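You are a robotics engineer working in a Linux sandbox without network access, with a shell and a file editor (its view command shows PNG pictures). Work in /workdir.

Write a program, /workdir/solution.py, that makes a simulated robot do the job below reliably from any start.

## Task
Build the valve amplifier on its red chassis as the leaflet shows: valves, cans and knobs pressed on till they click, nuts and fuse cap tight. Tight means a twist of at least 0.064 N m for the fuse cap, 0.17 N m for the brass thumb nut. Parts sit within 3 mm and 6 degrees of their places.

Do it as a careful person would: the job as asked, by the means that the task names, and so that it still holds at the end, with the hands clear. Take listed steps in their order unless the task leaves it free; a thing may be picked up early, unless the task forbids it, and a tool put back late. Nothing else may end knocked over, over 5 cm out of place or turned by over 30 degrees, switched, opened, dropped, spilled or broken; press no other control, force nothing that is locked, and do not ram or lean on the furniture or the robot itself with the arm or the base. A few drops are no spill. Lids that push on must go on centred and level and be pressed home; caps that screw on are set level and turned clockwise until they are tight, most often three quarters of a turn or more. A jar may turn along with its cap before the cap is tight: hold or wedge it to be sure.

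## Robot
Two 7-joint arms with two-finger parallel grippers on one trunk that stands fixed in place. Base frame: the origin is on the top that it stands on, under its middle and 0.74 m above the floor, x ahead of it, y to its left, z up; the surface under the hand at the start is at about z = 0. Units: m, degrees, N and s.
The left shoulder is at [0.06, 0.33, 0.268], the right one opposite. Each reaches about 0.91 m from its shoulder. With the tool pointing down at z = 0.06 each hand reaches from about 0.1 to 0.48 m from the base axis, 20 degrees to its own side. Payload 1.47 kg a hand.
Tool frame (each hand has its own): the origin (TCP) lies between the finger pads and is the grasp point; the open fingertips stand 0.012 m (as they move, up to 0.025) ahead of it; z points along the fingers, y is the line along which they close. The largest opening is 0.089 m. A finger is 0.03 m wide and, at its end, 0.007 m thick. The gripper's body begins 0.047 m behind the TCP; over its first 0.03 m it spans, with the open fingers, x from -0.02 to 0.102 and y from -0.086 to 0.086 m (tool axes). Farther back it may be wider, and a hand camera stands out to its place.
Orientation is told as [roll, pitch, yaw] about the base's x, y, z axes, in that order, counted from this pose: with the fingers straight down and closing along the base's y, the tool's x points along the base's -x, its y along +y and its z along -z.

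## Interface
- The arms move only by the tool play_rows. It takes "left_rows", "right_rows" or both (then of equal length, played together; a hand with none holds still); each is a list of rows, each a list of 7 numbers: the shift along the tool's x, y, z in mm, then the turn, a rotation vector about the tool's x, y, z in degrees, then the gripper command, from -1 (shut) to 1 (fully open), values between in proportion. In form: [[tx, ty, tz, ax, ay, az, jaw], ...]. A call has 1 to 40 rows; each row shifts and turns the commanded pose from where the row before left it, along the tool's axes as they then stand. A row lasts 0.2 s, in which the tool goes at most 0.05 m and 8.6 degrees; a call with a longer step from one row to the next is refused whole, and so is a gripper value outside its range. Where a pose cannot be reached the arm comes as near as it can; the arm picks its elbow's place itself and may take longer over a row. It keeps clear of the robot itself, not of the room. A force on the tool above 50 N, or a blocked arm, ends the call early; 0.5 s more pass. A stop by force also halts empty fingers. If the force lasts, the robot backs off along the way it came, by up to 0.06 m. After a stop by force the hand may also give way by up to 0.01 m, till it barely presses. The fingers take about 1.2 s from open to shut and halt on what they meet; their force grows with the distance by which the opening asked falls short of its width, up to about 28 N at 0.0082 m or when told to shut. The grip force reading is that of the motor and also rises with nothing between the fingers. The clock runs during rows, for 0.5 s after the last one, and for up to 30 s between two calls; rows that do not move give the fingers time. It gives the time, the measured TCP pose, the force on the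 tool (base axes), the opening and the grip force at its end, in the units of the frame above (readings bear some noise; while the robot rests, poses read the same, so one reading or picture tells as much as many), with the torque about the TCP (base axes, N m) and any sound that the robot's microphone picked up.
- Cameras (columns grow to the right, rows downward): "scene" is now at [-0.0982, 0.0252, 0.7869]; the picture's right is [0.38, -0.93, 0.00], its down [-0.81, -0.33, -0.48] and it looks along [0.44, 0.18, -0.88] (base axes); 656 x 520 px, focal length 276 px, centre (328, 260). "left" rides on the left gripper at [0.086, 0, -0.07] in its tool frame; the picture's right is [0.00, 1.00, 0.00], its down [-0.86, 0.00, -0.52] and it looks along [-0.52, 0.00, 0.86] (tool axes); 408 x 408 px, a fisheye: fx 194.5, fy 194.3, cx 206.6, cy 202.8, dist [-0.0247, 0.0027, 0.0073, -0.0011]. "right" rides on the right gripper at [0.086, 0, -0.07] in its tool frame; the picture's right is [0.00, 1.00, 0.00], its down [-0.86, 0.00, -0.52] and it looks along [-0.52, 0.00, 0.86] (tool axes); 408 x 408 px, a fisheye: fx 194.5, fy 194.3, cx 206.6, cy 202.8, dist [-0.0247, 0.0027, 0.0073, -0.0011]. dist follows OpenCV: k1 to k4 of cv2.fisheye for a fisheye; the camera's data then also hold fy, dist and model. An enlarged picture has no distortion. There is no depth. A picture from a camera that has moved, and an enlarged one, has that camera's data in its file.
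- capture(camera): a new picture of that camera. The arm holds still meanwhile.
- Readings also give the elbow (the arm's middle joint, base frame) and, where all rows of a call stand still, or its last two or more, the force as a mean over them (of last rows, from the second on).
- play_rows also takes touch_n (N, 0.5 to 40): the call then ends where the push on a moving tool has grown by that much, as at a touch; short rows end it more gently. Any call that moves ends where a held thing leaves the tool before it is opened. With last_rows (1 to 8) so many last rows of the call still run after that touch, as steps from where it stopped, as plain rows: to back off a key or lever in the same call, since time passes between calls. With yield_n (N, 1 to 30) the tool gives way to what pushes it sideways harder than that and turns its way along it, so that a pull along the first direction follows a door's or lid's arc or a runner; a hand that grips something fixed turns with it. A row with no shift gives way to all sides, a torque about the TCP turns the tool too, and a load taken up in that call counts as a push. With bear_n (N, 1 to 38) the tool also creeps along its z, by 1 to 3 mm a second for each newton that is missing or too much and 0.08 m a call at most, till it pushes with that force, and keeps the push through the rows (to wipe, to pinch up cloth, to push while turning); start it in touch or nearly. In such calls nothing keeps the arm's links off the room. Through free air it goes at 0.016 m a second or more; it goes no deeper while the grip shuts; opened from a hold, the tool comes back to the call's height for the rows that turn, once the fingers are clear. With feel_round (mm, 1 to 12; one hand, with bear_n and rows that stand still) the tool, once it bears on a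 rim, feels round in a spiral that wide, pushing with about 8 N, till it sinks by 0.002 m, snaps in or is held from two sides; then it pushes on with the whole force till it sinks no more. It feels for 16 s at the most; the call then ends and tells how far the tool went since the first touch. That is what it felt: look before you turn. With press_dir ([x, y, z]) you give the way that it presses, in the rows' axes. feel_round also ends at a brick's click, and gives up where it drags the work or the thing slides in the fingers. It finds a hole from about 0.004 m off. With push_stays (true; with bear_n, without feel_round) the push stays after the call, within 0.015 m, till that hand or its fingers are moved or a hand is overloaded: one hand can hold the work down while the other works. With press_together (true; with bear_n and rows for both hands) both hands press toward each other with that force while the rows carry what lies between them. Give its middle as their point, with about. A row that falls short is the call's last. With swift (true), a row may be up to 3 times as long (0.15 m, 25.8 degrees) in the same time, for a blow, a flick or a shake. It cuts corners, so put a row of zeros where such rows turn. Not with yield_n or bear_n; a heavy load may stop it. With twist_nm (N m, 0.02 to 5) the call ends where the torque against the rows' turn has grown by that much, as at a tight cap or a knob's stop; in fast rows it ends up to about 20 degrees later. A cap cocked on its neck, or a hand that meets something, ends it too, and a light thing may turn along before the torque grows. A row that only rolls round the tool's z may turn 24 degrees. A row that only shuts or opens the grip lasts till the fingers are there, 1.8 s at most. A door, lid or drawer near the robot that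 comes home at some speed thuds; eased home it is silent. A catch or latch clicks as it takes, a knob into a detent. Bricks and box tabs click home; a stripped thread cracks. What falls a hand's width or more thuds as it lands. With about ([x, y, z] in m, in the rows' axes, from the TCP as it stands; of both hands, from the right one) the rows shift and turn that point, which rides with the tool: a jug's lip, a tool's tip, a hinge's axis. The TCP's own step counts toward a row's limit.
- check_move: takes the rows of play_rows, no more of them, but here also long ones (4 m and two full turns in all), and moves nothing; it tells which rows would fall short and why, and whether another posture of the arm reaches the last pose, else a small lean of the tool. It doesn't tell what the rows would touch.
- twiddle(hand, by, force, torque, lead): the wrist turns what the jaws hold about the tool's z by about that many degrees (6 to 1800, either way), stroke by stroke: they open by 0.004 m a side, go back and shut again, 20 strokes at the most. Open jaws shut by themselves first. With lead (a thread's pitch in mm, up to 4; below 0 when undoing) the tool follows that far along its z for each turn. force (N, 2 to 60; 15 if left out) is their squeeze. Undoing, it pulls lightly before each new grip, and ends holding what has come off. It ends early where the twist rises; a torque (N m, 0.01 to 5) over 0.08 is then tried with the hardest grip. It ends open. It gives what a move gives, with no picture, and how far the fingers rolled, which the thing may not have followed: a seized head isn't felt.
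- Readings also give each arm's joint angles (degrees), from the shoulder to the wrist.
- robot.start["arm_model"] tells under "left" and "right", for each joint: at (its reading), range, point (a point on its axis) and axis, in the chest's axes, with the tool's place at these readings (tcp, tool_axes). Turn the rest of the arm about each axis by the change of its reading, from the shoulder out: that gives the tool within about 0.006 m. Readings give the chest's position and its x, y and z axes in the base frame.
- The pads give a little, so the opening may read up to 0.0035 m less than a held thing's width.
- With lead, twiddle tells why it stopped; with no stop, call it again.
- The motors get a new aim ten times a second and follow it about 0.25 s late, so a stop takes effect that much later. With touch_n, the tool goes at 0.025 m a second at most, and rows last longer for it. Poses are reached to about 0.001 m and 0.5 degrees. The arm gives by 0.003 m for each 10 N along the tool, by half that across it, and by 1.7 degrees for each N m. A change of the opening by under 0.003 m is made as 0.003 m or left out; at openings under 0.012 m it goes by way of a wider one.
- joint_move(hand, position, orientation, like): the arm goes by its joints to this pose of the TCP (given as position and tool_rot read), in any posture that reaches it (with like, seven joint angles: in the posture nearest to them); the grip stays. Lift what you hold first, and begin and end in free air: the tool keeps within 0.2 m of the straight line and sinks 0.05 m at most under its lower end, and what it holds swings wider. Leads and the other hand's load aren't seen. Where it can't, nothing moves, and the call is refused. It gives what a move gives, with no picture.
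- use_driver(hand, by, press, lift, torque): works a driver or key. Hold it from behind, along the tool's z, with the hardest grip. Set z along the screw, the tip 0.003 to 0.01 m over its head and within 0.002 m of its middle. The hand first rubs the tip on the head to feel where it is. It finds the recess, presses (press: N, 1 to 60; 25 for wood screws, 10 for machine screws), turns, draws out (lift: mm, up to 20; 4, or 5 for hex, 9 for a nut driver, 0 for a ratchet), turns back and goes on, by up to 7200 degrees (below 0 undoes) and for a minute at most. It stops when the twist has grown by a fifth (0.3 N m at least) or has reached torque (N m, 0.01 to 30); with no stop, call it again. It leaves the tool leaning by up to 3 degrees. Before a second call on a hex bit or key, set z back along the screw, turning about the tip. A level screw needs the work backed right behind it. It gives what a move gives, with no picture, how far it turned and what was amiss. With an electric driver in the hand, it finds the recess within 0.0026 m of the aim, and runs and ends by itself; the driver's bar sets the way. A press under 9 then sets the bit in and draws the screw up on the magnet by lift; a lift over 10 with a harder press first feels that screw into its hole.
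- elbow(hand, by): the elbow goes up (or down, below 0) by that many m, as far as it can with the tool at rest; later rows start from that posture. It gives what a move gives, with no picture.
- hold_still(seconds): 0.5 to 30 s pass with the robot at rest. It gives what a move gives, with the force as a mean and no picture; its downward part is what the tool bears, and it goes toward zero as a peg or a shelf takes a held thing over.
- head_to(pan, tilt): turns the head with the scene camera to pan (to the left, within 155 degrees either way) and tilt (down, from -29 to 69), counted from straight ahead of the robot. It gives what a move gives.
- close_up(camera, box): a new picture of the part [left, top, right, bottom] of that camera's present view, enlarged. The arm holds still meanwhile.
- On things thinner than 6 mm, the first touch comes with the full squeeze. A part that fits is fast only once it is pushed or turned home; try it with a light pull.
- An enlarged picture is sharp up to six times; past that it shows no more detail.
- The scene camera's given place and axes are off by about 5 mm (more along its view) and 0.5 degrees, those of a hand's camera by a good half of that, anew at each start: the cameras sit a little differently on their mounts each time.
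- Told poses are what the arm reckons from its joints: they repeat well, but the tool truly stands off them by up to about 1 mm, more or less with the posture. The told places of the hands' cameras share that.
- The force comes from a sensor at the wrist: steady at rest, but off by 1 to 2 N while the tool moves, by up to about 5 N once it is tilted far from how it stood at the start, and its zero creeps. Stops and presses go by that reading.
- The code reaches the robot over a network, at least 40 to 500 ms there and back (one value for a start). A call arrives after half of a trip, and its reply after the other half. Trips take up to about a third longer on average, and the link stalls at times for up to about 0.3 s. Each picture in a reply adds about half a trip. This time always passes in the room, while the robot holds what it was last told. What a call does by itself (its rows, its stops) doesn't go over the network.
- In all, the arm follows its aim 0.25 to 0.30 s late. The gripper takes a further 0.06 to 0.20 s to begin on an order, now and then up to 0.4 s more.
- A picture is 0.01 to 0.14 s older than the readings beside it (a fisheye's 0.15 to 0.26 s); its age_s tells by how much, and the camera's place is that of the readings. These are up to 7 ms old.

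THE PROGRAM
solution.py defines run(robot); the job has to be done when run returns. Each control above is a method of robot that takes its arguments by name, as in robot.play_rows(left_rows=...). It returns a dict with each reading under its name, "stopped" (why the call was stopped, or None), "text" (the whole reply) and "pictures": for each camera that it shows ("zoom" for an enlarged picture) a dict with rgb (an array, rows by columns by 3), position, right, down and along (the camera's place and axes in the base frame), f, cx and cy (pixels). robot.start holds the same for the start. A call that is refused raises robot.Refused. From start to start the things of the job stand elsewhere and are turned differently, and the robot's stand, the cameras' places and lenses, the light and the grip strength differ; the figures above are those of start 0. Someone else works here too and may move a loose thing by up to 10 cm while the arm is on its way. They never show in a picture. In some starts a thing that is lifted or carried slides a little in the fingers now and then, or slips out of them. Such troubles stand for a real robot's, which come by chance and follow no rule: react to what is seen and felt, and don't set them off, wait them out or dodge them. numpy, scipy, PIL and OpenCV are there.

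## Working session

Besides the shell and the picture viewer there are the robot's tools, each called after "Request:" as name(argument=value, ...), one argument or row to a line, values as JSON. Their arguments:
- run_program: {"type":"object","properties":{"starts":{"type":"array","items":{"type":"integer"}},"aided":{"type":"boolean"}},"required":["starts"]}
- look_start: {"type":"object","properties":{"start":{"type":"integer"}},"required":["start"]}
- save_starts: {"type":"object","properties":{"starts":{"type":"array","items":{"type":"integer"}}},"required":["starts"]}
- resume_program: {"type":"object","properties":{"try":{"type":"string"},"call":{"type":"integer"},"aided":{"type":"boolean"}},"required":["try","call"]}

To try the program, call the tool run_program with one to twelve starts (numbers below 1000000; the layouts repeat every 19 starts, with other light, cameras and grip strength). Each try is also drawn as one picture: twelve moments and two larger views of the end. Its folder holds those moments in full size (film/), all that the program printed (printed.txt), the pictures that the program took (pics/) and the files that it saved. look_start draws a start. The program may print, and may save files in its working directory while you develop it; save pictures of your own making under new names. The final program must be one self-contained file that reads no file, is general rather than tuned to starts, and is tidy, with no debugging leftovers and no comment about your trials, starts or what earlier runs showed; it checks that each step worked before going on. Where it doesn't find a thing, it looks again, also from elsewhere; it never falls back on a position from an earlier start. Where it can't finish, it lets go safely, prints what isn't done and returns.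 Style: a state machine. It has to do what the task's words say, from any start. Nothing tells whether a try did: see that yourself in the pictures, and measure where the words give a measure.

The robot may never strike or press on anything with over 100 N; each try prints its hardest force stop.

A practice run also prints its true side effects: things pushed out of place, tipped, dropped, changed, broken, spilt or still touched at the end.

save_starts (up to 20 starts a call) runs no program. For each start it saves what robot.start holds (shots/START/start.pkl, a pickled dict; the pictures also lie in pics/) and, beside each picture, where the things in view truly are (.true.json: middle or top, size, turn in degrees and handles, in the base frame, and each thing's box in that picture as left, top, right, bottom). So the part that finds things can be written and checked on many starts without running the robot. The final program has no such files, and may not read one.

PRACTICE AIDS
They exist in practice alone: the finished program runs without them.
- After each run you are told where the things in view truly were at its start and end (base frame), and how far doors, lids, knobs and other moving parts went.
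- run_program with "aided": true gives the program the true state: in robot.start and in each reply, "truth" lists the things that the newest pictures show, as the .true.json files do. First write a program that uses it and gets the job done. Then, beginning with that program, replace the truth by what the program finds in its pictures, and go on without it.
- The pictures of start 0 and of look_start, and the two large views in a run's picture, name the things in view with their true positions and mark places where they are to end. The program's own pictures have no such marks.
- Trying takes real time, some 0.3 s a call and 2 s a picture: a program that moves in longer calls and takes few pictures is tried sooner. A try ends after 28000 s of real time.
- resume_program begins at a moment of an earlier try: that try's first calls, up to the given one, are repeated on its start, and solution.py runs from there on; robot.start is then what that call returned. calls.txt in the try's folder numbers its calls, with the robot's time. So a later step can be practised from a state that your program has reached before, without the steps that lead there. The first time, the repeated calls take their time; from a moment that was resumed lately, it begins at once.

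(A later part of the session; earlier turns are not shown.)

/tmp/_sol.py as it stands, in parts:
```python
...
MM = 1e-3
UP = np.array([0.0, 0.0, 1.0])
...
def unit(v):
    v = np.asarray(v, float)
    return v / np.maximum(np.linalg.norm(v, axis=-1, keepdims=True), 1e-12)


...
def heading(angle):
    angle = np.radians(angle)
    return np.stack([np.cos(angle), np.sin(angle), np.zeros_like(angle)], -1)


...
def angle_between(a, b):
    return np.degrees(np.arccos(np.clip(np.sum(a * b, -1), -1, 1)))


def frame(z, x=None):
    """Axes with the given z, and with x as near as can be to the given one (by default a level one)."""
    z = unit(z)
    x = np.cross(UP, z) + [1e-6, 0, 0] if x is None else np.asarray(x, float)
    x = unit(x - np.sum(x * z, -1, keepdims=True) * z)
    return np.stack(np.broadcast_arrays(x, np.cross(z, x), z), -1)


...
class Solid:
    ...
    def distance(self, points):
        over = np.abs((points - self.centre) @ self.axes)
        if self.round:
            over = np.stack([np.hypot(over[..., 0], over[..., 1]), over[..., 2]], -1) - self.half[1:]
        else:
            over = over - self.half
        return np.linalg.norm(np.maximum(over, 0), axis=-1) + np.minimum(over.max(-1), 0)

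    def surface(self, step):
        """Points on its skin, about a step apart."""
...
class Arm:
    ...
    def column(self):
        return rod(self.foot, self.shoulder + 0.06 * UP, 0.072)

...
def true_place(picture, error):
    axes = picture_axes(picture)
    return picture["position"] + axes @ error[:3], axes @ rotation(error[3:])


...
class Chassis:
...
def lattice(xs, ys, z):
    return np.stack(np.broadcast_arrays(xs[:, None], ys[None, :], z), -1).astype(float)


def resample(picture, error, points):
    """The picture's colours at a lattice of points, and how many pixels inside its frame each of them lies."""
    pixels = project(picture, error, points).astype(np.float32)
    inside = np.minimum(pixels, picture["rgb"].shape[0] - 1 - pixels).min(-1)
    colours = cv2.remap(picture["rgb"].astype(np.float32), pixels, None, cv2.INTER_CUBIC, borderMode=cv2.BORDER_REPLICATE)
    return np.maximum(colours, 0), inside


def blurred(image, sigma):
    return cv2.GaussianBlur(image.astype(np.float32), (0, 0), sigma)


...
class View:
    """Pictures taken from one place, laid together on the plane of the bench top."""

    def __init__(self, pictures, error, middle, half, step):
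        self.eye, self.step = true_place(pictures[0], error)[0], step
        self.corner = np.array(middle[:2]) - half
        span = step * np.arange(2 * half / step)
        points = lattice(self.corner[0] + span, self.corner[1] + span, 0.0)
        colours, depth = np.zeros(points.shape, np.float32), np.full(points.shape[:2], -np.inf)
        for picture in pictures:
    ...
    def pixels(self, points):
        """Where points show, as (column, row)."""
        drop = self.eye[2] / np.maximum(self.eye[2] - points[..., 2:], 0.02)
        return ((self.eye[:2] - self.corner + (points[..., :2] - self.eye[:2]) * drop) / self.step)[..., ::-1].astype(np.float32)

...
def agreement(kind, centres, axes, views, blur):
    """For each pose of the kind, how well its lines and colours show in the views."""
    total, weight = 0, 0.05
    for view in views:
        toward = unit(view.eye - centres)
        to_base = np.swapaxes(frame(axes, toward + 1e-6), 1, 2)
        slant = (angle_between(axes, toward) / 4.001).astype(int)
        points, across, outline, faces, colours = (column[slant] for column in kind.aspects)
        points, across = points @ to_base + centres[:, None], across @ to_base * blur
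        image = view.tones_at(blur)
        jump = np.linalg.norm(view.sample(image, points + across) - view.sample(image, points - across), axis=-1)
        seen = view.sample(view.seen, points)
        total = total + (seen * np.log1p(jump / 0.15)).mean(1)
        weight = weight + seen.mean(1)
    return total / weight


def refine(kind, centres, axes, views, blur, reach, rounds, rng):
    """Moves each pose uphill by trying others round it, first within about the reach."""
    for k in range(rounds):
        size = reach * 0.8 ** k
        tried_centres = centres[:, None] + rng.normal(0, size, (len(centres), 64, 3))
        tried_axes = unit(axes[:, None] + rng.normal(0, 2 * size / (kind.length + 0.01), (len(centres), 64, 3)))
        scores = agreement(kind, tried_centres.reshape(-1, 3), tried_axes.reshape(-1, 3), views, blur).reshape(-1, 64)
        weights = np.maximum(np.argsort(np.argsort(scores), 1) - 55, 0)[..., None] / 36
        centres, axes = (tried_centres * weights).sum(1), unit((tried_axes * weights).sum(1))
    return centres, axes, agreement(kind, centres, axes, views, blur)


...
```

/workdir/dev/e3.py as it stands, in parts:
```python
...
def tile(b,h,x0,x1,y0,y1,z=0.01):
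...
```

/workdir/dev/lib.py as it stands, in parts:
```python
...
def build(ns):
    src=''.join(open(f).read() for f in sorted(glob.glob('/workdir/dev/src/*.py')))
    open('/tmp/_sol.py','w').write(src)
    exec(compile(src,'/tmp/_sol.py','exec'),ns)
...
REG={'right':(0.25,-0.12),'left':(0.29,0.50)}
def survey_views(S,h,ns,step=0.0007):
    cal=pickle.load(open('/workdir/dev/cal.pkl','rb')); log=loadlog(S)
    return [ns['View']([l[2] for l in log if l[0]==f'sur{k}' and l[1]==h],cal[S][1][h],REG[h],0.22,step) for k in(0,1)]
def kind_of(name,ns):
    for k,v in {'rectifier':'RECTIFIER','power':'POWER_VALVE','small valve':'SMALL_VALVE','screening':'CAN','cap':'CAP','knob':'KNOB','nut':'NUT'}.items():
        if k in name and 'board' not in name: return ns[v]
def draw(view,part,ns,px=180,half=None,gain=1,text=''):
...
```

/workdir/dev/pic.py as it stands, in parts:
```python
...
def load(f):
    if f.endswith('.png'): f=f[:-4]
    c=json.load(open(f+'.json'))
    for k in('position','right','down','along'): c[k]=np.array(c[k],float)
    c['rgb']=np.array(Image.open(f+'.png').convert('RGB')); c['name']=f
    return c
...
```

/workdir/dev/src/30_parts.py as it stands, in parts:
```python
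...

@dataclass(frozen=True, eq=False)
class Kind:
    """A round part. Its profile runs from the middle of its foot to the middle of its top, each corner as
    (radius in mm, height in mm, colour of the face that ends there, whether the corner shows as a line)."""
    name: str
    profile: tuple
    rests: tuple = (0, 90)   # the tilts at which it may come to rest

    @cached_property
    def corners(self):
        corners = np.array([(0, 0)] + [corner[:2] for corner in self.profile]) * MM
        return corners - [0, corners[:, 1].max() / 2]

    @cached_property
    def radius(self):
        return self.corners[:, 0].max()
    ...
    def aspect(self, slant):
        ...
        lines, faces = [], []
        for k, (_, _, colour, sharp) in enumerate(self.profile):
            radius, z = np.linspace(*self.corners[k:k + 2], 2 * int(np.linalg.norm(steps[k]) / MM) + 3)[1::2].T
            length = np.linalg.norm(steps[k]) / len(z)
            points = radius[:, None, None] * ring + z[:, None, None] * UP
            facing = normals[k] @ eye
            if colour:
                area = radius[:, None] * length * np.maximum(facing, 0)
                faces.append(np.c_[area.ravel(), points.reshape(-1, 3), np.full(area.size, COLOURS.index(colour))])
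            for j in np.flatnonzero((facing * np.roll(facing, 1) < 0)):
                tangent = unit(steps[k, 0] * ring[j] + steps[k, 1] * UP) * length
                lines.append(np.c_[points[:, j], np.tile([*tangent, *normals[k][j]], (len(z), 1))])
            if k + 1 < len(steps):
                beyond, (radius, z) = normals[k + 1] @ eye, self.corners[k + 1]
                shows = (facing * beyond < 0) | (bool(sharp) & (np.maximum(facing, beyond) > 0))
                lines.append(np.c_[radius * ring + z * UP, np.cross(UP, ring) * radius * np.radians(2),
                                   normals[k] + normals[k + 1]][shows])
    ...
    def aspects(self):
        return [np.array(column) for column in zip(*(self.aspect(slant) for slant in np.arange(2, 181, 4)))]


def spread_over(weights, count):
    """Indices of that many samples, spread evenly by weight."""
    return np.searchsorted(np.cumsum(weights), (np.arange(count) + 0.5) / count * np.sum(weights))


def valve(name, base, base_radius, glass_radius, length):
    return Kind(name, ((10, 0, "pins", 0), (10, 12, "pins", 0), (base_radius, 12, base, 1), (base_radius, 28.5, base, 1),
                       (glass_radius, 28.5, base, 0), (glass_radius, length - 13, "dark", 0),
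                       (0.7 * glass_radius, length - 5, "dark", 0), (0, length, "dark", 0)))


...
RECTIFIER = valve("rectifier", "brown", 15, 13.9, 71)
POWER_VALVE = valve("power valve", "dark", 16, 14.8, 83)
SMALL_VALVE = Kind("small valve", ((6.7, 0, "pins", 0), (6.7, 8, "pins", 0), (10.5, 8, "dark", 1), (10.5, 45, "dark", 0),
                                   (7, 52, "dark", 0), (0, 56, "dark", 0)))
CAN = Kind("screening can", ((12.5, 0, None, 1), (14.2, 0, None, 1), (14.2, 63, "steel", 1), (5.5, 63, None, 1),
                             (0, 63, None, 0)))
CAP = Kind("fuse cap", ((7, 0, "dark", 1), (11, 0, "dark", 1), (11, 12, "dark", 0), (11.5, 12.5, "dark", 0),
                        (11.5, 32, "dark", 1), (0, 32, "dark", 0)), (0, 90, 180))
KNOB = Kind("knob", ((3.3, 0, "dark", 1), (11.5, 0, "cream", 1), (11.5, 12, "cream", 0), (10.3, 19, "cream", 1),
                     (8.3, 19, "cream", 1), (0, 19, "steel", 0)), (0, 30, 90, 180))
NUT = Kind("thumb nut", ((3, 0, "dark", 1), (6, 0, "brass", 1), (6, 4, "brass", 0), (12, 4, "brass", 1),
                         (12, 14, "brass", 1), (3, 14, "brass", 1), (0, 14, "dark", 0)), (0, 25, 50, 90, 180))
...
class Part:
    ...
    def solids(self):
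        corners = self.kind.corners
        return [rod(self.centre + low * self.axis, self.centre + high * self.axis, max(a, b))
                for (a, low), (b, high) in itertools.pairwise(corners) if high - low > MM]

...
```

View /workdir/pics/m.png

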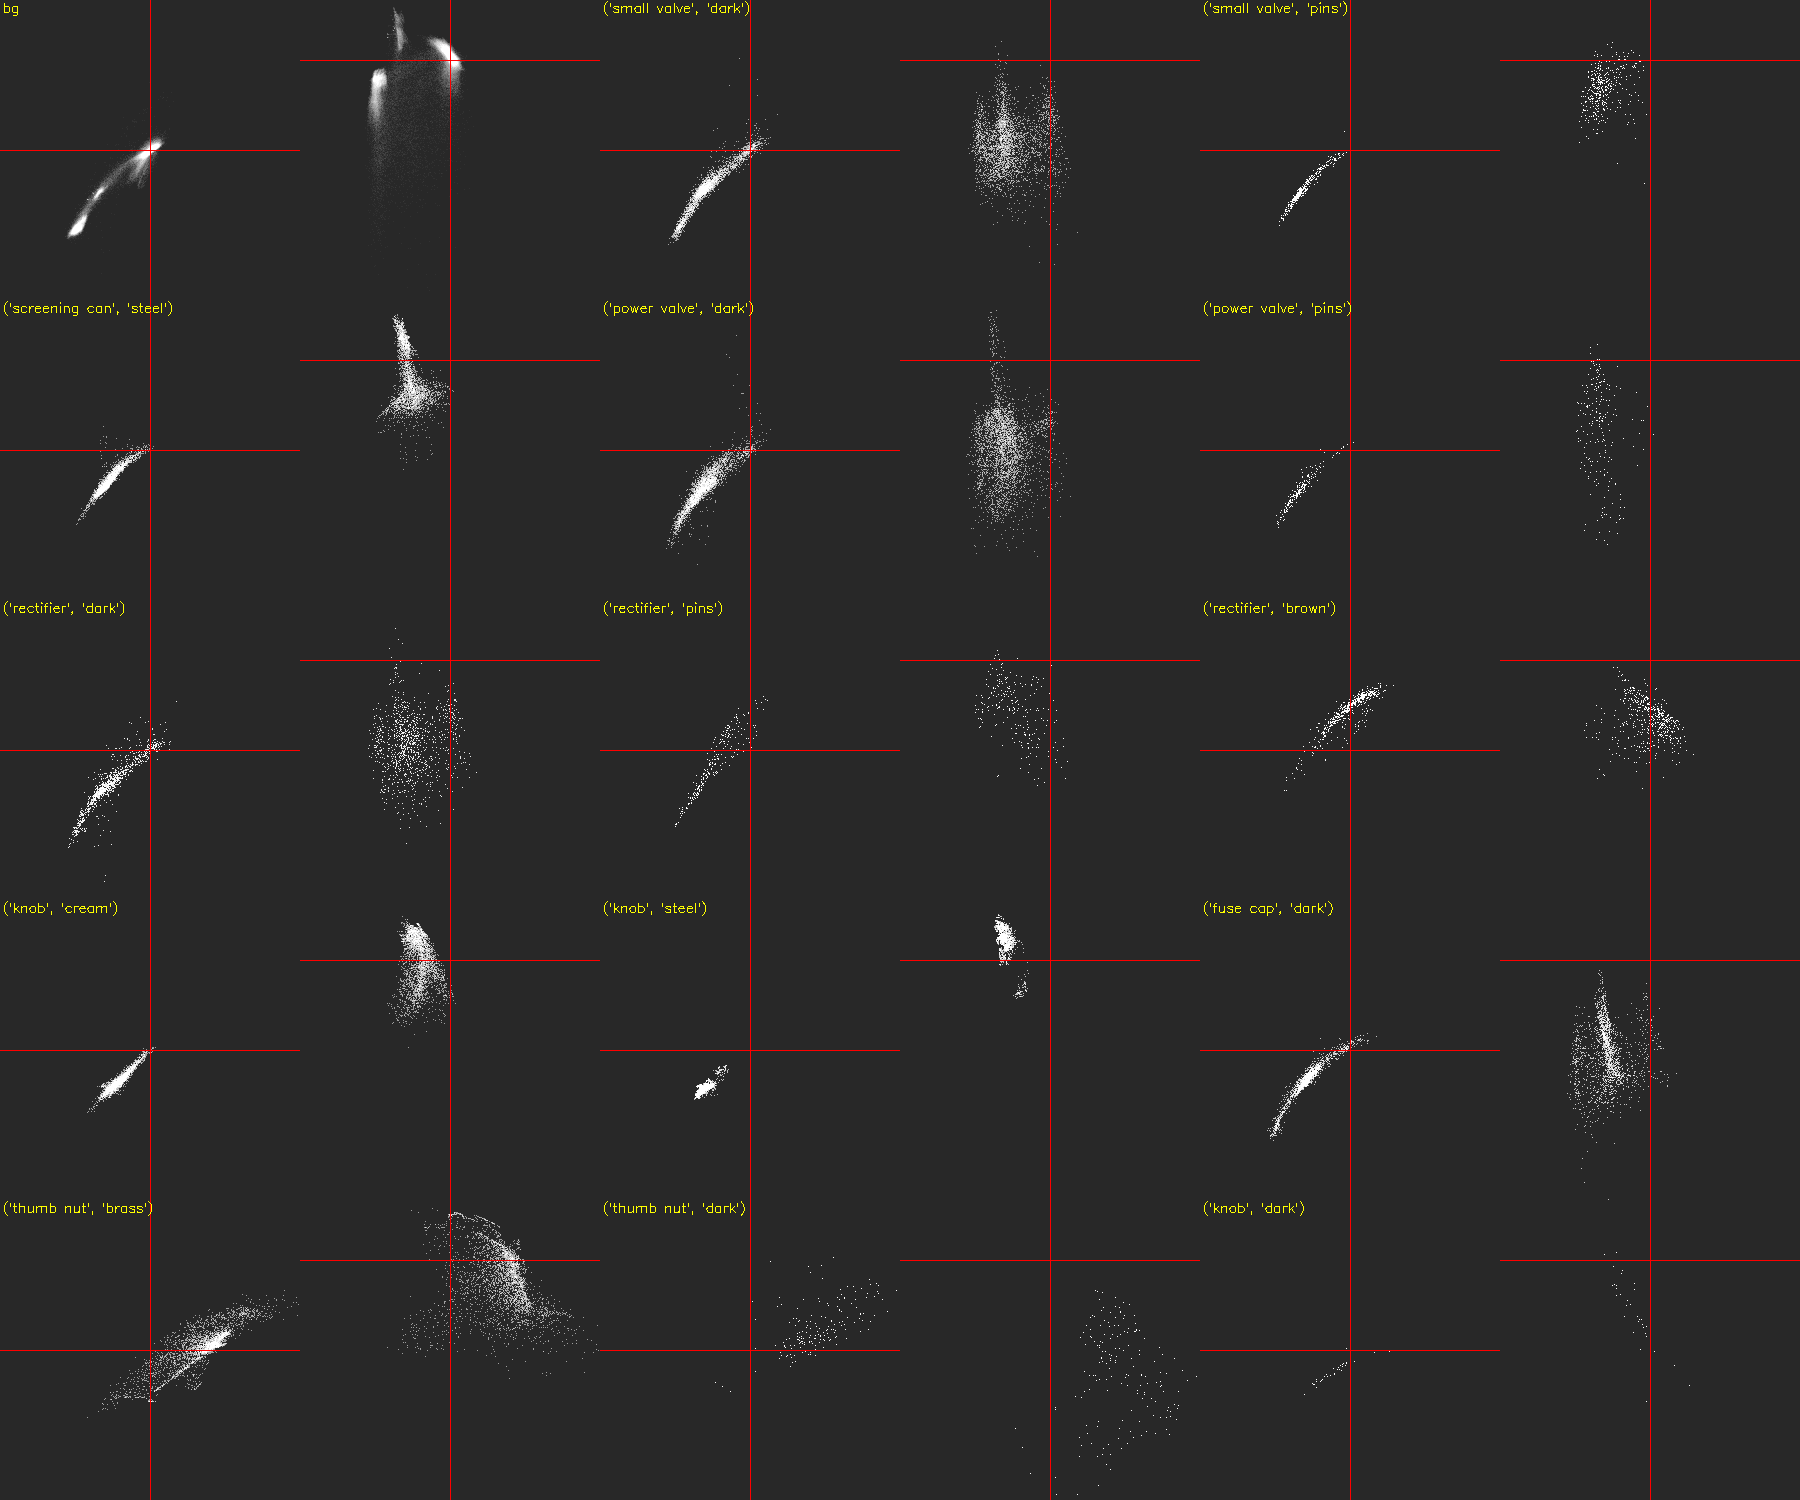

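```bash
cd /workdir/dev && python3 - <<'E'
s=open('src/30_parts.py').read()
s=s.replace('''    name: str
    profile: tuple
''','''    name: str
    colour: str
    profile: tuple
''')
s=s.replace('COLOURS.index(colour)','list(COLOURS).index(colour)')
s=s.replace('"pins"','"steel"').replace('return Kind(name, ((10','return Kind(name, "dark", ((10')
s=s.replace('Kind("small valve", ','Kind("small valve", "dark", ').replace('Kind("screening can", ','Kind("screening can", "steel", ').replace('Kind("fuse cap", ','Kind("fuse cap", "dark", ').replace('Kind("knob", ','Kind("knob", "cream", ').replace('Kind("thumb nut", ','Kind("thumb nut", "brass", ')
s=s.replace('''COLOURS = ["wood", "mat", "red", "green", "dark", "steel", "brown", "steel", "cream", "brass"]
''','')
s=s.replace('''@dataclass(frozen=True, eq=False)
class Kind:''','''# ranges of brightness, yellowness and redness (see tones), counted from those of the wooden bench top
COLOURS = {"wood": ((-0.9, 9), (-0.15, 0.17), (-0.16, 0.09)), "mat": ((-1.6, 0.2), (-9, -0.46), (-0.3, 0.03)),
           "green": ((-9, 9), (-9, 0.0), (-9, -0.33)), "dark": ((-9, -0.58), (-0.54, 0.7), (-0.3, 0.14)),
           "steel": ((-0.62, 9), (-0.47, -0.15), (-0.1, 0.1)), "cream": ((-0.35, 9), (-0.38, -0.1), (-0.12, 0.04)),
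           "brown": ((-1.3, 9), (-0.3, 9), (0.1, 0.33)), "brass": ((-9, 9), (0.14, 9), (-9, -0.07))}
COLOUR_RANGES = np.array(list(COLOURS.values()), np.float32)


@dataclass(frozen=True, eq=False)
class Kind:''')
open('src/30_parts.py','w').write(s)
E
cat > src/35_vision.py <<'E'
# ---------------------------------------------------------------------------------------------- seeing

WOOD_TONES = np.array([5.05, 0.43, 0.0])


def tones(colours):
    """Brightness, yellowness, and redness beside the run from blue to yellow, all as logarithms."""
    red, green, blue = np.moveaxis(np.log(colours + 4), -1, 0)
    return np.stack([green, green - blue, red - green - 0.55 * (green - blue)], -1)


def likeness(values, colour):
    """From 0 to 1, how well tones fit a colour, given by its name or by its numbers in the table."""
    ranges = COLOUR_RANGES[list(COLOURS).index(colour) if isinstance(colour, str) else colour]
    inside = np.minimum(values - ranges[..., 0], ranges[..., 1] - values) * np.float32([3, 10, 14])
    return np.clip(np.minimum(np.minimum(inside[..., 0], inside[..., 1]), inside[..., 2]) + 0.5, 0, 1)


class View:
    """Pictures taken from one place, laid together on the plane of the bench top."""

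    def __init__(self, pictures, error, middle, half, step):
        self.eye, self.step = true_place(pictures[0], error)[0], step
        self.corner = np.array(middle[:2]) - half
        span = step * np.arange(2 * half / step)
        points = lattice(self.corner[0] + span, self.corner[1] + span, 0.0)
        colours, depth = np.zeros(points.shape, np.float32), np.full(points.shape[:2], -np.inf)
        for picture in pictures:
            new, inside = resample(picture, error, points)
            both = (inside > 0) & (depth > 0)
            if both.sum() > 500:
                new *= colours[both].sum() / new[both].sum()
            colours[inside > depth] = new[inside > depth]
            depth = np.maximum(depth, inside)
        self.colours = colours
        self.seen = (depth > 1).astype(np.uint8)
        self.levels = {}
        self.wood = self.wood_tones()

    def wood_tones(self):
        """The tones of the bench top in this light, judged from what shows of it and of the mats."""
        values = tones(blurred(self.colours, 2))[::4, ::4][self.seen[::4, ::4] > 0]
        values = np.vstack([values, values + [0.25, 0.56, 0.08]])
        values = values[(np.abs(values - WOOD_TONES) < [0.6, 0.13, 0.08]).all(1)]
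        return np.float32(np.median(np.vstack([values, np.tile(WOOD_TONES, (50, 1))]), 0))

    def pixels(self, points):
        """Where points show, as (column, row)."""
        eye, points = np.float32(self.eye), np.float32(points)
        drop = eye[2] / np.maximum(eye[2] - points[..., 2], 0.02) / np.float32(self.step)
        return np.stack([(points[..., k] - eye[k]) * drop + np.float32((eye[k] - self.corner[k]) / self.step)
                         for k in (1, 0)], -1)

    def hide(self, points):
        """Marks what lies behind the hull of the points as not seen."""
        hull = cv2.convexHull(np.clip(self.pixels(points), -2e4, 2e4).astype(np.int32))
        cv2.fillConvexPoly(self.seen, hull, 0)

    def sees(self, points):
        return cv2.remap(self.seen, self.pixels(points), None, cv2.INTER_NEAREST)

    def tones_at(self, points, blur):
        if blur not in self.levels:
            self.levels[blur] = tones(blurred(self.colours, blur / self.step)) - self.wood
        return cv2.remap(self.levels[blur], self.pixels(points), None, cv2.INTER_LINEAR)


def agreement(kind, centres, axes, views, blur, parts=False):
    """For each pose of the kind, how well its lines and colours show in the views."""
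    sums, weights = np.zeros((2, 3, len(centres)))
    for view in views:
        toward = unit(view.eye - centres)
        to_base = np.float32(np.swapaxes(frame(axes, toward + 1e-6), 1, 2))
        slant = (angle_between(axes, toward) / 4.001).astype(int)
        points, across, outline, faces, colours = (column[slant] for column in kind.aspects)
        points, faces = (some @ to_base + np.float32(centres[:, None]) for some in (points, faces))
        across = across @ to_base
        jump = view.tones_at(points + blur * across, blur) - view.tones_at(points - blur * across, blur)
        beside = points + (2 * MM + blur) * across
        for k, (value, weight) in enumerate((
                (np.log1p(np.sqrt(jump ** 2 @ np.float32([1, 5, 5])) / 0.15), view.sees(points)),
                (likeness(view.tones_at(faces, blur), colours), view.sees(faces)),
                (likeness(view.tones_at(beside, blur), kind.colour), view.sees(beside) * outline))):
            sums[k] += (value * weight).mean(1)
            weights[k] += weight.mean(1)
    if parts:
        return sums / (weights + 0.1)
    return np.array([1, 1, -0.7]) @ (sums / (weights + 0.1))


def refine(kind, centres, axes, views, blur, reach, rounds, rng):
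    """Moves each pose uphill by trying others round it, first within about the reach."""
    for k in range(rounds):
        size = reach * 0.8 ** k
        tried_centres = centres[:, None] + rng.normal(0, size, (len(centres), 64, 3))
        tried_axes = unit(axes[:, None] + rng.normal(0, 2 * size / kind.length, (len(centres), 64, 3)))
        scores = agreement(kind, tried_centres.reshape(-1, 3), tried_axes.reshape(-1, 3), views, blur).reshape(-1, 64)
        weights = np.maximum(np.argsort(np.argsort(scores), 1) - 55, 0)[..., None] / 36
        centres, axes = (tried_centres * weights).sum(1), unit((tried_axes * weights).sum(1))
    return centres, axes, agreement(kind, centres, axes, views, blur)


def distinct(centres, axes, scores, count, apart):
    """The best poses, no two of them alike."""
    scores, chosen = scores.copy(), []
    while len(chosen) < count and np.isfinite(scores.max()):
        chosen.append(best := scores.argmax())
        near = np.linalg.norm(centres - centres[best], axis=1) < apart
        scores[near & (axes @ axes[best] > 0.85)] = -np.inf
        scores[near] -= 0.1
    return centres[chosen], axes[chosen]


def candidates(kind, views, middle, half, rng):
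    """The likeliest poses of the kind in a square of the bench."""
    span = np.arange(-half, half, 0.002)
    spots = lattice(middle[0] + span, middle[1] + span, 0.018)
    seen = np.array([view.sees(spots) for view in views])
    shows = (seen * [likeness(view.tones_at(spots, 2 * MM), kind.colour) for view in views]).sum(0) / np.maximum(seen.sum(0), 1)
    weight = np.maximum(blurred(shows, 2) - np.maximum(blurred(shows, 12), 0.2), 0) ** 2
    if weight.sum() < 0.2:
        return []
    count = int(np.clip(150 * weight.sum(), 1500, 12000))
    centres = spots.reshape(-1, 3)[spread_over(weight.ravel(), count)] + rng.normal(0, 2 * MM, (count, 3))
    tilts = np.radians(rng.choice([*kind.rests, 90], count))[:, None]
    axes = heading(rng.uniform(0, 360, count)) * np.sin(tilts) + UP * np.cos(tilts)
    centres[:, 2] = kind.depth(axes) + rng.choice([0, BOARD], count)
    scores = np.concatenate([agreement(kind, centres[k:k + 1000], axes[k:k + 1000], views, 2.5 * MM)
                             for k in range(0, count, 1000)])
    centres, axes = distinct(centres, axes, scores, 20, 0.012)
    centres, axes = distinct(*refine(kind, centres, axes, views, 1.5 * MM, 2.5 * MM, 5, rng), 8, 0.008)
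    centres, axes = np.vstack([centres, centres]), np.vstack([axes, -axes])
    found = zip(*refine(kind, centres, axes, views, 0.7 * MM, 1.2 * MM, 6, rng))
    return [Part(kind, centre, axis, score) for centre, axis, score in found
            if -0.005 < centre[2] - kind.depth(axis) < 0.018]


BOARD = 0.009
E
sed -i 's/return \[np.array(column) for column in zip(\*(self.aspect(slant) for slant in np.arange(2, 181, 4)))\]/columns = [np.array(column) for column in zip(*(self.aspect(slant) for slant in np.arange(2, 181, 4)))]\n        return [np.float32(column) if column.dtype == float else column for column in columns]/' src/30_parts.py
cat > f3.py <<'E'
from lib import *
build(globals()); G=globals()
cv2.setNumThreads(1)
cal=pickle.load(open('cal.pkl','rb')); rng=np.random.default_rng(0)
KS=[RECTIFIER,POWER_VALVE,SMALL_VALVE,CAN,CAP,KNOB,NUT]
for S in map(int,sys.argv[1:]):
    t0=time.time(); out=[]
    for h in REG:
        V=survey_views(S,h,G)
        for v in V:
            for s in Chassis(*cal[S][0]).solids()[:3]: v.hide(s.surface(0.05))
        for k in KS:
            for p in candidates(k,V,REG[h],0.22,rng): out.append((k.name,p.centre,p.axis,p.score,agreement(k,p.centre[None],p.axis[None],V,0.7*MM,True)[:,0]))
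    pickle.dump(out,open(f'/tmp/cand{S}.pkl','wb')); print(S,len(out),round(time.time()-t0,1),flush=True)
E
export OMP_NUM_THREADS=1 OPENBLAS_NUM_THREADS=1; (python3 f3.py $(seq 100 109) & python3 f3.py $(seq 110 118); wait)
```

```text
100 185 6.3
110 188 6.3
111 174 5.1
101 178 5.3
112 186 5.3
102 180 5.5
113 188 5.3
103 175 5.6
114 186 5.3
104 179 5.6
115 188 5.6
105 185 5.7
116 175 5.8
106 188 5.7
117 178 5.7
107 180 5.6
118 190 5.6
108 177 5.5
109 179 5.6
```

```bash
cd /workdir/dev && cat > f4.py <<'E'
from lib import *
build(globals()); G=globals()
import collections
np.set_printoptions(precision=2,suppress=True,linewidth=200)
KS={k.name:k for k in[RECTIFIER,POWER_VALVE,SMALL_VALVE,CAN,CAP,KNOB,NUT]}
lab=pickle.load(open('/tmp/lab.pkl','rb'))
T=collections.defaultdict(list);F=collections.defaultdict(list)
for S in lab:
    C=pickle.load(open(f'/tmp/cand{S}.pkl','rb'))
    tr=[(kind_of(l[0],G),l[1],l[2],l[4]) for l in lab[S]]
    for k,c,tilt,a in tr:
        m=[x for x in C if x[0]==k.name and np.linalg.norm(x[1]-c)<0.008]
        if not m: print('MISSED',S,k.name,c,tilt); continue
        x=max(m,key=lambda x:x[3]); T[k.name].append([x[3],*x[4]])
        e=np.linalg.norm(x[1]-c)*1e3; da=angle_between(x[2],a); dt=angle_between(x[2],UP)-tilt
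        if e>4 or min(da,180-da)>10 or abs(dt)>10 or (da>90 and k not in (CAN,CAP)): print('off',S,k.name,c,tilt,'e %.1f da %.0f dt %.0f s %.2f'%(e,da,dt,x[3]))
    for x in C:
        if any(x[0]==k.name and np.linalg.norm(x[1]-c)<0.02 for k,c,_,_ in tr): continue
        on=[k.name for k,c,_,a in tr if min(s.distance(x[1]) for s in Part(k,c,a).solids())<0.004]
        F[x[0]].append((round(x[3],2),S,x[1].round(3),x[4],on))
for k in KS:
    t=np.array(T[k]); print(k,'true min',t.min(0),'med',np.median(t,0),'max',t.max(0))
    for on in(0,1):
        for f in sorted([f for f in F[k] if bool(f[4])==on],key=lambda f:-f[0])[:3]: print('     ',*f)
E
python3 f4.py
```

```text
off 100 power valve [ 0.3  -0.07  0.05] 0 e 5.8 da 2 dt 2 s 1.45
MISSED 100 knob [0.18 0.6  0.01] 30
off 101 small valve [0.12 0.55 0.01] 90 e 4.8 da 2 dt 2 s 1.76
off 101 power valve [ 0.3  -0.02  0.02] 91 e 4.0 da 3 dt 1 s 1.49
off 101 power valve [ 0.3  -0.07  0.05] 0 e 6.7 da 178 dt 178 s 1.38
off 101 knob [0.38 0.65 0.01] 180 e 4.1 da 12 dt -17 s 1.94
off 102 power valve [ 0.33 -0.04  0.02] 91 e 4.3 da 5 dt 1 s 1.44
off 102 knob [0.14 0.45 0.01] 180 e 3.0 da 7 dt -10 s 1.89
off 102 thumb nut [0.32 0.07 0.01] 90 e 4.4 da 178 dt 0 s 2.67
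off 103 power valve [0.32 0.04 0.02] 91 e 7.9 da 165 dt -10 s 1.29
off 103 knob [0.3  0.61 0.01] 31 e 1.0 da 23 dt -17 s 1.66
MISSED 104 knob [0.2  0.61 0.01] 30
off 105 small valve [0.34 0.46 0.02] 90 e 7.9 da 82 dt -81 s 1.56
off 106 power valve [ 0.3  -0.07  0.05] 0 e 4.4 da 1 dt 2 s 1.70
off 106 rectifier [ 0.3  -0.15  0.05] 0 e 5.9 da 4 dt 1 s 1.66
off 106 knob [0.38 0.41 0.02] 0 e 4.5 da 1 dt 3 s 1.81
off 106 knob [0.34 0.43 0.02] 0 e 4.4 da 1 dt 2 s 1.86
off 106 knob [0.39 0.47 0.02] 0 e 4.7 da 3 dt 4 s 1.89
off 107 power valve [0.31 0.05 0.02] 91 e 6.3 da 7 dt 5 s 1.43
MISSED 107 knob [0.2  0.59 0.02] 0
MISSED 107 knob [0.29 0.54 0.02] 0
off 108 small valve [0.22 0.31 0.01] 90 e 6.7 da 179 dt -2 s 1.72
off 108 small valve [0.34 0.53 0.02] 90 e 4.1 da 2 dt 2 s 1.64
off 109 small valve [0.21 0.44 0.02] 90 e 4.6 da 3 dt 3 s 1.61
off 109 power valve [0.3  0.01 0.05] 0 e 7.3 da 13 dt 12 s 1.47
off 109 knob [0.2  0.4  0.02] 0 e 0.7 da 7 dt 11 s 1.74
off 110 power valve [ 0.31 -0.02  0.02] 91 e 4.8 da 10 dt 4 s 1.60
off 110 small valve [0.41 0.45 0.02] 90 e 5.3 da 2 dt 1 s 1.65
MISSED 111 power valve [0.3  0.01 0.05] 0
off 112 small valve [0.3  0.44 0.02] 90 e 4.0 da 3 dt 1 s 1.72
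off 112 power valve [0.3  0.01 0.05] 0 e 4.5 da 3 dt 4 s 1.56
off 112 power valve [ 0.3  -0.07  0.05] 0 e 7.1 da 2 dt 1 s 1.36
off 112 knob [0.34 0.61 0.01] 0 e 1.3 da 2 dt 11 s 1.71
off 112 knob [0.36 0.4  0.02] 0 e 4.5 da 89 dt 90 s 1.68
off 113 power valve [ 0.32 -0.02  0.02] 91 e 6.9 da 174 dt 5 s 1.41
off 113 power valve [ 0.3  -0.07  0.05] 0 e 6.8 da 2 dt 2 s 1.61
off 114 knob [0.26 0.65 0.01] 180 e 2.6 da 10 dt -18 s 1.99
off 114 knob [0.21 0.37 0.01] 86 e 2.3 da 3 dt -13 s 1.87
off 115 screening can [0.3  0.61 0.02] 77 e 4.6 da 5 dt 6 s 1.53
MISSED 115 power valve [ 0.3  -0.    0.05] 0
off 115 small valve [0.2  0.59 0.02] 90 e 4.2 da 2 dt 2 s 1.53
off 115 knob [0.32 0.55 0.02] 0 e 4.1 da 3 dt 4 s 1.77
off 115 knob [0.4  0.54 0.02] 0 e 4.3 da 3 dt 7 s 1.81
rectifier true min [1.52 0.88 0.63 0.03] med [1.74 1.09 0.77 0.17] max [1.79 1.22 0.81 0.51]
      1.49 108 [0.23 0.3  0.02] [0.93 0.83 0.37] []
      1.43 108 [0.24 0.3  0.02] [0.86 0.86 0.4 ] []
      1.41 108 [0.22 0.3  0.03] [0.88 0.82 0.4 ] []
      1.51 106 [ 0.32 -0.03  0.04] [1.04 0.69 0.31] ['power valve']
      1.45 106 [ 0.29 -0.02  0.03] [1.01 0.71 0.4 ] ['power valve']
      1.45 114 [0.3  0.01 0.03] [1.14 0.63 0.45] ['power valve']
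power valve true min [1.29 0.79 0.64 0.08] med [1.55 1.01 0.78 0.32] max [1.75 1.26 0.84 0.51]
      1.56 108 [0.22 0.31 0.04] [0.93 0.83 0.29] []
      1.55 106 [ 0.3  -0.03  0.05] [0.86 0.88 0.28] []
      1.53 108 [ 0.17 -0.04  0.04] [0.94 0.64 0.09] []
      1.59 106 [ 0.29 -0.03  0.04] [0.94 0.85 0.29] ['power valve']
      1.53 102 [ 0.24 -0.17  0.04] [0.94 0.73 0.2 ] ['power valve']
      1.5 106 [ 0.31 -0.15  0.05] [1.07 0.5  0.1 ] ['rectifier']
small valve true min [1.53 0.84 0.69 0.03] med [1.65 0.98 0.8  0.13] max [1.94 1.13 0.87 0.42]
      1.62 116 [0.31 0.01 0.04] [1.16 0.56 0.14] []
      1.6 105 [ 0.34 -0.24  0.04] [1.02 0.81 0.33] []
      1.6 107 [0.31 0.01 0.04] [1.12 0.74 0.36] []
      1.77 107 [ 0.23 -0.05  0.03] [1.22 0.7  0.21] ['fuse cap']
      1.76 112 [ 0.23 -0.05  0.03] [1.17 0.68 0.13] ['fuse cap']
      1.76 117 [ 0.21 -0.18  0.03] [1.15 0.91 0.42] ['fuse cap']
screening can true min [1.53 0.78 0.68 0.  ] med [1.81 0.94 0.88 0.02] max [1.99 1.21 0.94 0.34]
      1.92 107 [0.47 0.02 0.01] [1.18 0.86 0.17] []
      1.86 107 [ 0.47 -0.    0.01] [1.04 0.87 0.07] []
      1.83 107 [0.47 0.06 0.01] [1.04 0.86 0.1 ] []
      1.66 100 [0.27 0.36 0.02] [0.98 0.83 0.2 ] ['screening can']
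      1.55 100 [0.27 0.36 0.02] [0.89 0.83 0.24] ['screening can']
      1.46 106 [ 0.31 -0.14  0.04] [0.95 0.57 0.08] ['rectifier']
fuse cap true min [1.66 1.07 0.68 0.04] med [2.07 1.34 0.84 0.14] max [2.3  1.44 0.93 0.31]
      1.69 102 [0.31 0.02 0.01] [1.21 0.56 0.11] []
      1.67 100 [ 0.3  -0.15  0.01] [1.19 0.53 0.07] []
      1.62 107 [ 0.3  -0.07  0.01] [1.13 0.58 0.14] []
      1.75 103 [0.33 0.32 0.02] [0.97 0.87 0.13] ['small valve']
      1.75 106 [ 0.34 -0.02  0.01] [1.15 0.81 0.3 ] ['power valve']
      1.75 110 [ 0.21 -0.13  0.02] [1.1  0.82 0.24] ['rectifier']
knob true min [1.65 0.86 0.63 0.  ] med [1.88 1.03 0.86 0.01] max [2.05 1.28 0.92 0.16]
      1.84 102 [0.51 0.4  0.01] [1.09 0.83 0.12] []
      1.83 107 [ 0.46 -0.02  0.02] [1.11 0.8  0.13] []
      1.79 107 [ 0.46 -0.02  0.02] [1.05 0.85 0.15] []
thumb nut true min [2.25 1.52 0.45 0.  ] med [2.53 1.71 0.85 0.  ] max [2.82 1.97 0.93 0.01]
```

```bash
cd /workdir/dev && python3 - <<'E'
s=open('src/35_vision.py').read()
a=s.index('    def tones_at'); b=s.index('def distinct')
s=s[:a]+'''    def line_field(self):
        """The strength and doubled direction of the edges, each counted against those round it."""
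        values = tones(blurred(self.colours, max(0.8, 0.4 * MM / self.step)))
        du, dv = (cv2.Sobel(values, -1, *order, scale=MM / self.step / 8) * np.float32([1, 2, 2]) for order in ((1, 0), (0, 1)))
        uu, uv, vv = (du * du).sum(-1), (du * dv).sum(-1), (dv * dv).sum(-1)
        scale = np.sqrt((uu + vv + 1e-6) * (blurred(uu + vv, 2.5 * MM / self.step) + 0.004))
        return np.stack([uu - vv, 2 * uv], -1) / scale[..., None]

    def at_level(self, blur):
        """The tones and the line field, softened."""
        if blur not in self.levels:
            sigma = blur / self.step
            self.levels[blur] = tones(blurred(self.colours, sigma)) - self.wood, blurred(self.line_field(), sigma)
        return self.levels[blur]


def sampled(image, pixels):
    return cv2.remap(image, pixels, None, cv2.INTER_LINEAR if image.dtype == np.float32 else cv2.INTER_NEAREST)


def agreement(kind, centres, axes, views, blur, parts=False):
    """For each pose of the kind, how well its lines and colours show in the views."""
    sums, weights = np.zeros((2, 3, len(centres)))
    for view in views:
        toward = unit(view.eye - centres)
        to_base = np.float32(np.swapaxes(frame(axes, toward + 1e-6), 1, 2))
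        slant = (angle_between(axes, toward) / 4.001).astype(int)
        points, across, outline, faces, colours = (column[slant] for column in kind.aspects)
        points, beside, faces = (view.pixels(some @ to_base + np.float32(centres[:, None]))
                                 for some in (points, points + (2 * MM + blur) * across, faces))
        values, lines = view.at_level(blur)
        (u, v), (even, odd) = np.moveaxis(beside - points, -1, 0), np.moveaxis(sampled(lines, points), -1, 0)
        for k, (value, weight) in enumerate((
                ((even * (u * u - v * v) + odd * 2 * u * v) / (u * u + v * v + 1e-6), sampled(view.seen, points)),
                (likeness(sampled(values, faces), colours), sampled(view.seen, faces)),
                (likeness(sampled(values, beside), kind.colour), sampled(view.seen, beside) * outline))):
            sums[k] += (value * weight).mean(1)
            weights[k] += weight.mean(1)
    if parts:
        return sums / (weights + 0.1)
    afloat = np.maximum(np.abs(centres[:, 2] - kind.depth(axes) - 0.0055) - 0.008, 0)
    return np.array([1, 1, -0.7]) @ (sums / (weights + 0.1)) - afloat / 0.02


def refine(kind, centres, axes, views, blur, rounds, rng):
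    """Moves each pose uphill by trying others round it."""
    for k in range(rounds):
        size = 1.3 * blur * 0.5 ** (k / rounds)
        shifts, turns = (np.concatenate([some, -some], 1) for some in rng.normal(0, size, (2, len(centres), 24, 3)))
        tried_centres = centres[:, None] + shifts * [1, 1, 1.5]
        tried_axes = unit(axes[:, None] + turns * 2.5 / kind.length)
        scores = agreement(kind, tried_centres.reshape(-1, 3), tried_axes.reshape(-1, 3), views, blur).reshape(-1, 48)
        weights = np.maximum(np.argsort(np.argsort(scores), 1) - 41, 0)[..., None] / 21
        centres, axes = (tried_centres * weights).sum(1), unit((tried_axes * weights).sum(1))
    return centres, axes, agreement(kind, centres, axes, views, blur)


'''+s[b:]
s=s.replace('''    def sees(self, points):
        return cv2.remap(self.seen, self.pixels(points), None, cv2.INTER_NEAREST)

''','')
s=s.replace('''    seen = np.array([view.sees(spots) for view in views])
    shows = (seen * [likeness(view.tones_at(spots, 2 * MM), kind.colour) for view in views]).sum(0) / np.maximum(seen.sum(0), 1)
''','''    seen = np.array([sampled(view.seen, view.pixels(spots)) for view in views])
    shows = [likeness(sampled(view.at_level(2 * MM)[0], view.pixels(spots)), kind.colour) for view in views]
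    shows = (seen * shows).sum(0) / np.maximum(seen.sum(0), 1)
''')
a=s.index('    scores = np.concatenate([agreement')
s=s[:a]+'''    scores = np.concatenate([agreement(kind, centres[k:k + 1000], axes[k:k + 1000], views, 2 * MM)
                             for k in range(0, count, 1000)])
    centres, axes = distinct(centres, axes, scores, 30, 0.012)
    centres, axes = distinct(*refine(kind, centres, axes, views, 2 * MM, 6, rng), 10, 0.008)
    centres, axes = distinct(*refine(kind, np.vstack([centres, centres]), np.vstack([axes, -axes]), views, MM, 10, rng), 12, 0.005)
    return [Part(kind, *found) for found in zip(*refine(kind, centres, axes, views, 0.5 * MM, 8, rng))]


BOARD = 0.009
'''
s=s.replace("weight = np.maximum(blurred(shows, 2) - np.maximum(blurred(shows, 12), 0.2), 0) ** 2","weight = np.clip(blurred(shows, 2) - np.maximum(blurred(shows, 12), 0.2), 0, 0.3)")
s=s.replace("int(np.clip(150 * weight.sum(), 1500, 12000))","int(np.clip(100 * weight.sum(), 2000, 20000))")
open('src/35_vision.py','w').write(s)
E
sed -i 's/V,0.7\*MM,True/V,0.5*MM,True/; s/for s in Chassis(\*cal\[S\]\[0\]).solids()\[:3\]:/for s in Chassis(*cal[S][0]).solids()[:3]+[box([.56,.18,0],[.2,.46,.001])]*(S in(102,107,116,115,109,104,106,100,117,101)):/' f3.py
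export OMP_NUM_THREADS=1 OPENBLAS_NUM_THREADS=1; (python3 f3.py $(seq 100 109) & python3 f3.py $(seq 110 118); wait) | tail -1; python3 f4.py
```

```text
109 148 8.2
off 100 thumb nut [ 0.26 -0.2   0.02] 0 e 2.7 da 6 dt 11 s 2.07
off 102 thumb nut [0.32 0.07 0.01] 90 e 4.3 da 177 dt -1 s 1.78
off 105 small valve [0.34 0.46 0.02] 90 e 4.9 da 6 dt 6 s 1.21
off 107 power valve [0.31 0.05 0.02] 91 e 6.0 da 7 dt 5 s 0.88
off 107 thumb nut [ 0.25 -0.2   0.02] 0 e 2.7 da 7 dt 11 s 2.05
off 108 small valve [0.22 0.31 0.01] 90 e 3.3 da 12 dt 13 s 1.16
off 109 small valve [0.21 0.44 0.02] 90 e 4.1 da 3 dt 3 s 1.37
off 110 small valve [0.28 0.59 0.02] 90 e 5.0 da 10 dt 10 s 1.23
off 110 small valve [0.41 0.45 0.02] 90 e 5.3 da 2 dt 0 s 1.23
off 110 power valve [ 0.3  -0.07  0.05] 0 e 3.4 da 178 dt 178 s 0.99
off 113 power valve [ 0.3  -0.07  0.05] 0 e 6.1 da 0 dt 1 s 1.27
MISSED 114 power valve [0.3  0.01 0.05] 0
off 114 knob [0.26 0.65 0.01] 180 e 2.2 da 8 dt -16 s 1.91
off 114 knob [0.21 0.37 0.01] 86 e 1.8 da 3 dt -13 s 1.89
off 115 small valve [0.26 0.49 0.02] 90 e 4.4 da 9 dt 10 s 1.17
off 115 screening can [0.3  0.61 0.02] 77 e 6.1 da 2 dt 1 s 1.41
off 115 power valve [ 0.3  -0.    0.05] 0 e 4.3 da 11 dt 10 s 1.00
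off 115 small valve [0.2  0.59 0.02] 90 e 2.3 da 16 dt 17 s 1.15
rectifier true min [1.1  0.59 0.69 0.03] med [1.31 0.68 0.75 0.17] max [1.38 0.74 0.81 0.51]
      0.95 114 [0.3  0.42 0.04] [0.76 0.29 0.14] []
      0.94 107 [0.31 0.08 0.03] [0.49 0.81 0.52] []
      0.93 116 [0.3  0.42 0.04] [0.73 0.2  0.  ] []
      1.06 104 [0.3  0.01 0.04] [0.73 0.62 0.41] ['power valve']
      1.03 106 [ 0.31 -0.07  0.04] [0.65 0.67 0.42] ['power valve']
      1.03 114 [0.3  0.01 0.05] [0.73 0.6  0.43] ['power valve']
power valve true min [0.88 0.44 0.63 0.08] med [1.19 0.66 0.77 0.33] max [1.39 0.86 0.83 0.6 ]
      1.07 108 [ 0.17 -0.04  0.04] [0.5  0.62 0.08] []
      1.04 113 [ 0.27 -0.15  0.05] [0.45 0.73 0.19] []
      0.97 110 [ 0.31 -0.15  0.04] [0.85 0.22 0.15] []
      1.25 106 [ 0.3  -0.15  0.04] [0.77 0.55 0.11] ['rectifier']
      0.98 108 [0.23 0.31 0.02] [0.34 0.68 0.05] ['small valve']
      0.96 102 [ 0.24 -0.17  0.04] [0.41 0.67 0.17] ['power valve']
small valve true min [1.15 0.48 0.69 0.05] med [1.36 0.69 0.78 0.14] max [1.53 0.78 0.87 0.39]
      1.43 105 [ 0.34 -0.24  0.03] [0.72 0.87 0.23] []
      1.39 110 [ 0.32 -0.26  0.03] [0.67 0.87 0.22] []
      1.32 100 [ 0.3  -0.15  0.04] [0.86 0.48 0.03] []
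      1.76 112 [ 0.23 -0.05  0.03] [1.17 0.68 0.14] ['fuse cap']
      1.71 107 [ 0.23 -0.05  0.03] [1.18 0.69 0.22] ['fuse cap']
      1.7 115 [ 0.23 -0.06  0.03] [1.1  0.68 0.13] ['fuse cap']
screening can true min [1.39 0.63 0.67 0.  ] med [1.66 0.82 0.87 0.02] max [1.95 1.08 0.94 0.32]
      1.84 106 [0.46 0.02 0.01] [1.11 0.78 0.07] []
      1.8 106 [0.46 0.06 0.01] [1.06 0.8  0.08] []
      1.75 106 [0.46 0.03 0.01] [1.05 0.79 0.13] []
fuse cap true min [1.56 0.9  0.63 0.05] med [1.73 1.03 0.82 0.15] max [1.89 1.12 0.92 0.31]
      1.29 102 [ 0.32 -0.15  0.02] [0.83 0.48 0.03] []
      1.28 102 [0.31 0.01 0.02] [0.82 0.56 0.13] []
      1.27 100 [ 0.3  -0.15  0.01] [0.76 0.56 0.07] []
      1.24 116 [0.24 0.46 0.01] [0.66 0.75 0.25] ['small valve']
      1.23 114 [0.44 0.35 0.01] [0.48 0.85 0.14] ['small valve']
      1.22 107 [0.25 0.42 0.02] [0.56 0.78 0.17] ['small valve']
knob true min [1.4  0.76 0.61 0.  ] med [1.78 0.94 0.86 0.01] max [1.91 1.18 0.92 0.32]
      1.74 106 [ 0.46 -0.    0.02] [1.04 0.78 0.12] []
      1.73 104 [0.46 0.02 0.01] [1.12 0.67 0.08] []
      1.7 106 [0.46 0.   0.02] [1.03 0.75 0.12] []
      1.13 101 [0.24 0.43 0.03] [0.59 0.66 0.18] ['screening can']
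      1.1 107 [0.36 0.37 0.03] [0.51 0.7  0.16] ['screening can']
      1.08 111 [0.25 0.41 0.02] [0.54 0.7  0.22] ['screening can']
thumb nut true min [1.62 0.77 0.43 0.  ] med [2.   1.16 0.84 0.  ] max [2.09 1.25 0.91 0.01]
```

```bash
cd /workdir/dev && cat > a1.py <<'E'
from lib import *
build(globals()); G=globals()
from PIL import Image
lab=pickle.load(open('/tmp/lab.pkl','rb')); A={}; st=[]
for S in lab:
    V={h:survey_views(S,h,G,0.0005) for h in REG}
    for n,C,tilt,c,a,s,s2 in lab[S]:
        k=kind_of(n,G)
        if 'valve' not in n: continue
        for v in V['left' if C[1]>.2 else 'right']:
            if tilt<20:
                if len(st)<16: st.append(draw(v,Part(k,C,UP),G,225,0.045,1.3,str(S)))
                continue
            tw=unit(v.eye-c)
            if abs(tw@a)>0.15: continue
            side=unit(np.cross(a,tw)); zs=np.arange(-48,48,0.16)*MM; rs=np.arange(-24,24,0.16)*MM
            P=c+zs[None,:,None]*a+rs[:,None,None]*side
            im=sampled(v.colours,v.pixels(P))/np.exp(v.wood[0]-5.05); A.setdefault(k.name,[]).append((im,np.linalg.norm(sampled(v.line_field(),v.pixels(P)),axis=-1)))
rows=[]
for n,L in A.items():
    k=[k for k in(RECTIFIER,POWER_VALVE,SMALL_VALVE) if k.name==n][0]
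    a=np.clip(np.mean([l[0] for l in L],0)*1.5,0,255); b=np.clip(np.mean([l[1] for l in L],0)*200,0,255)[...,None]*np.ones(3)
    for im in(a,b):
        for z in range(0,90,10): x=int((z-k.length*500+48)/0.16); im[:12,min(x,599)]=(255,0,0)
        for r in range(-20,21,5): im[int((r+24)/0.16),:12]=(255,0,0)
    rows.append(np.vstack([a,b])); print(n,len(L))
Image.fromarray(np.vstack([np.hstack(rows).astype(np.uint8),np.hstack(st[:8]),np.hstack(st[8:16])])).save('../pics/m.png')
E
python3 a1.py
```

```text
small valve 29
rectifier 17
power valve 13
```

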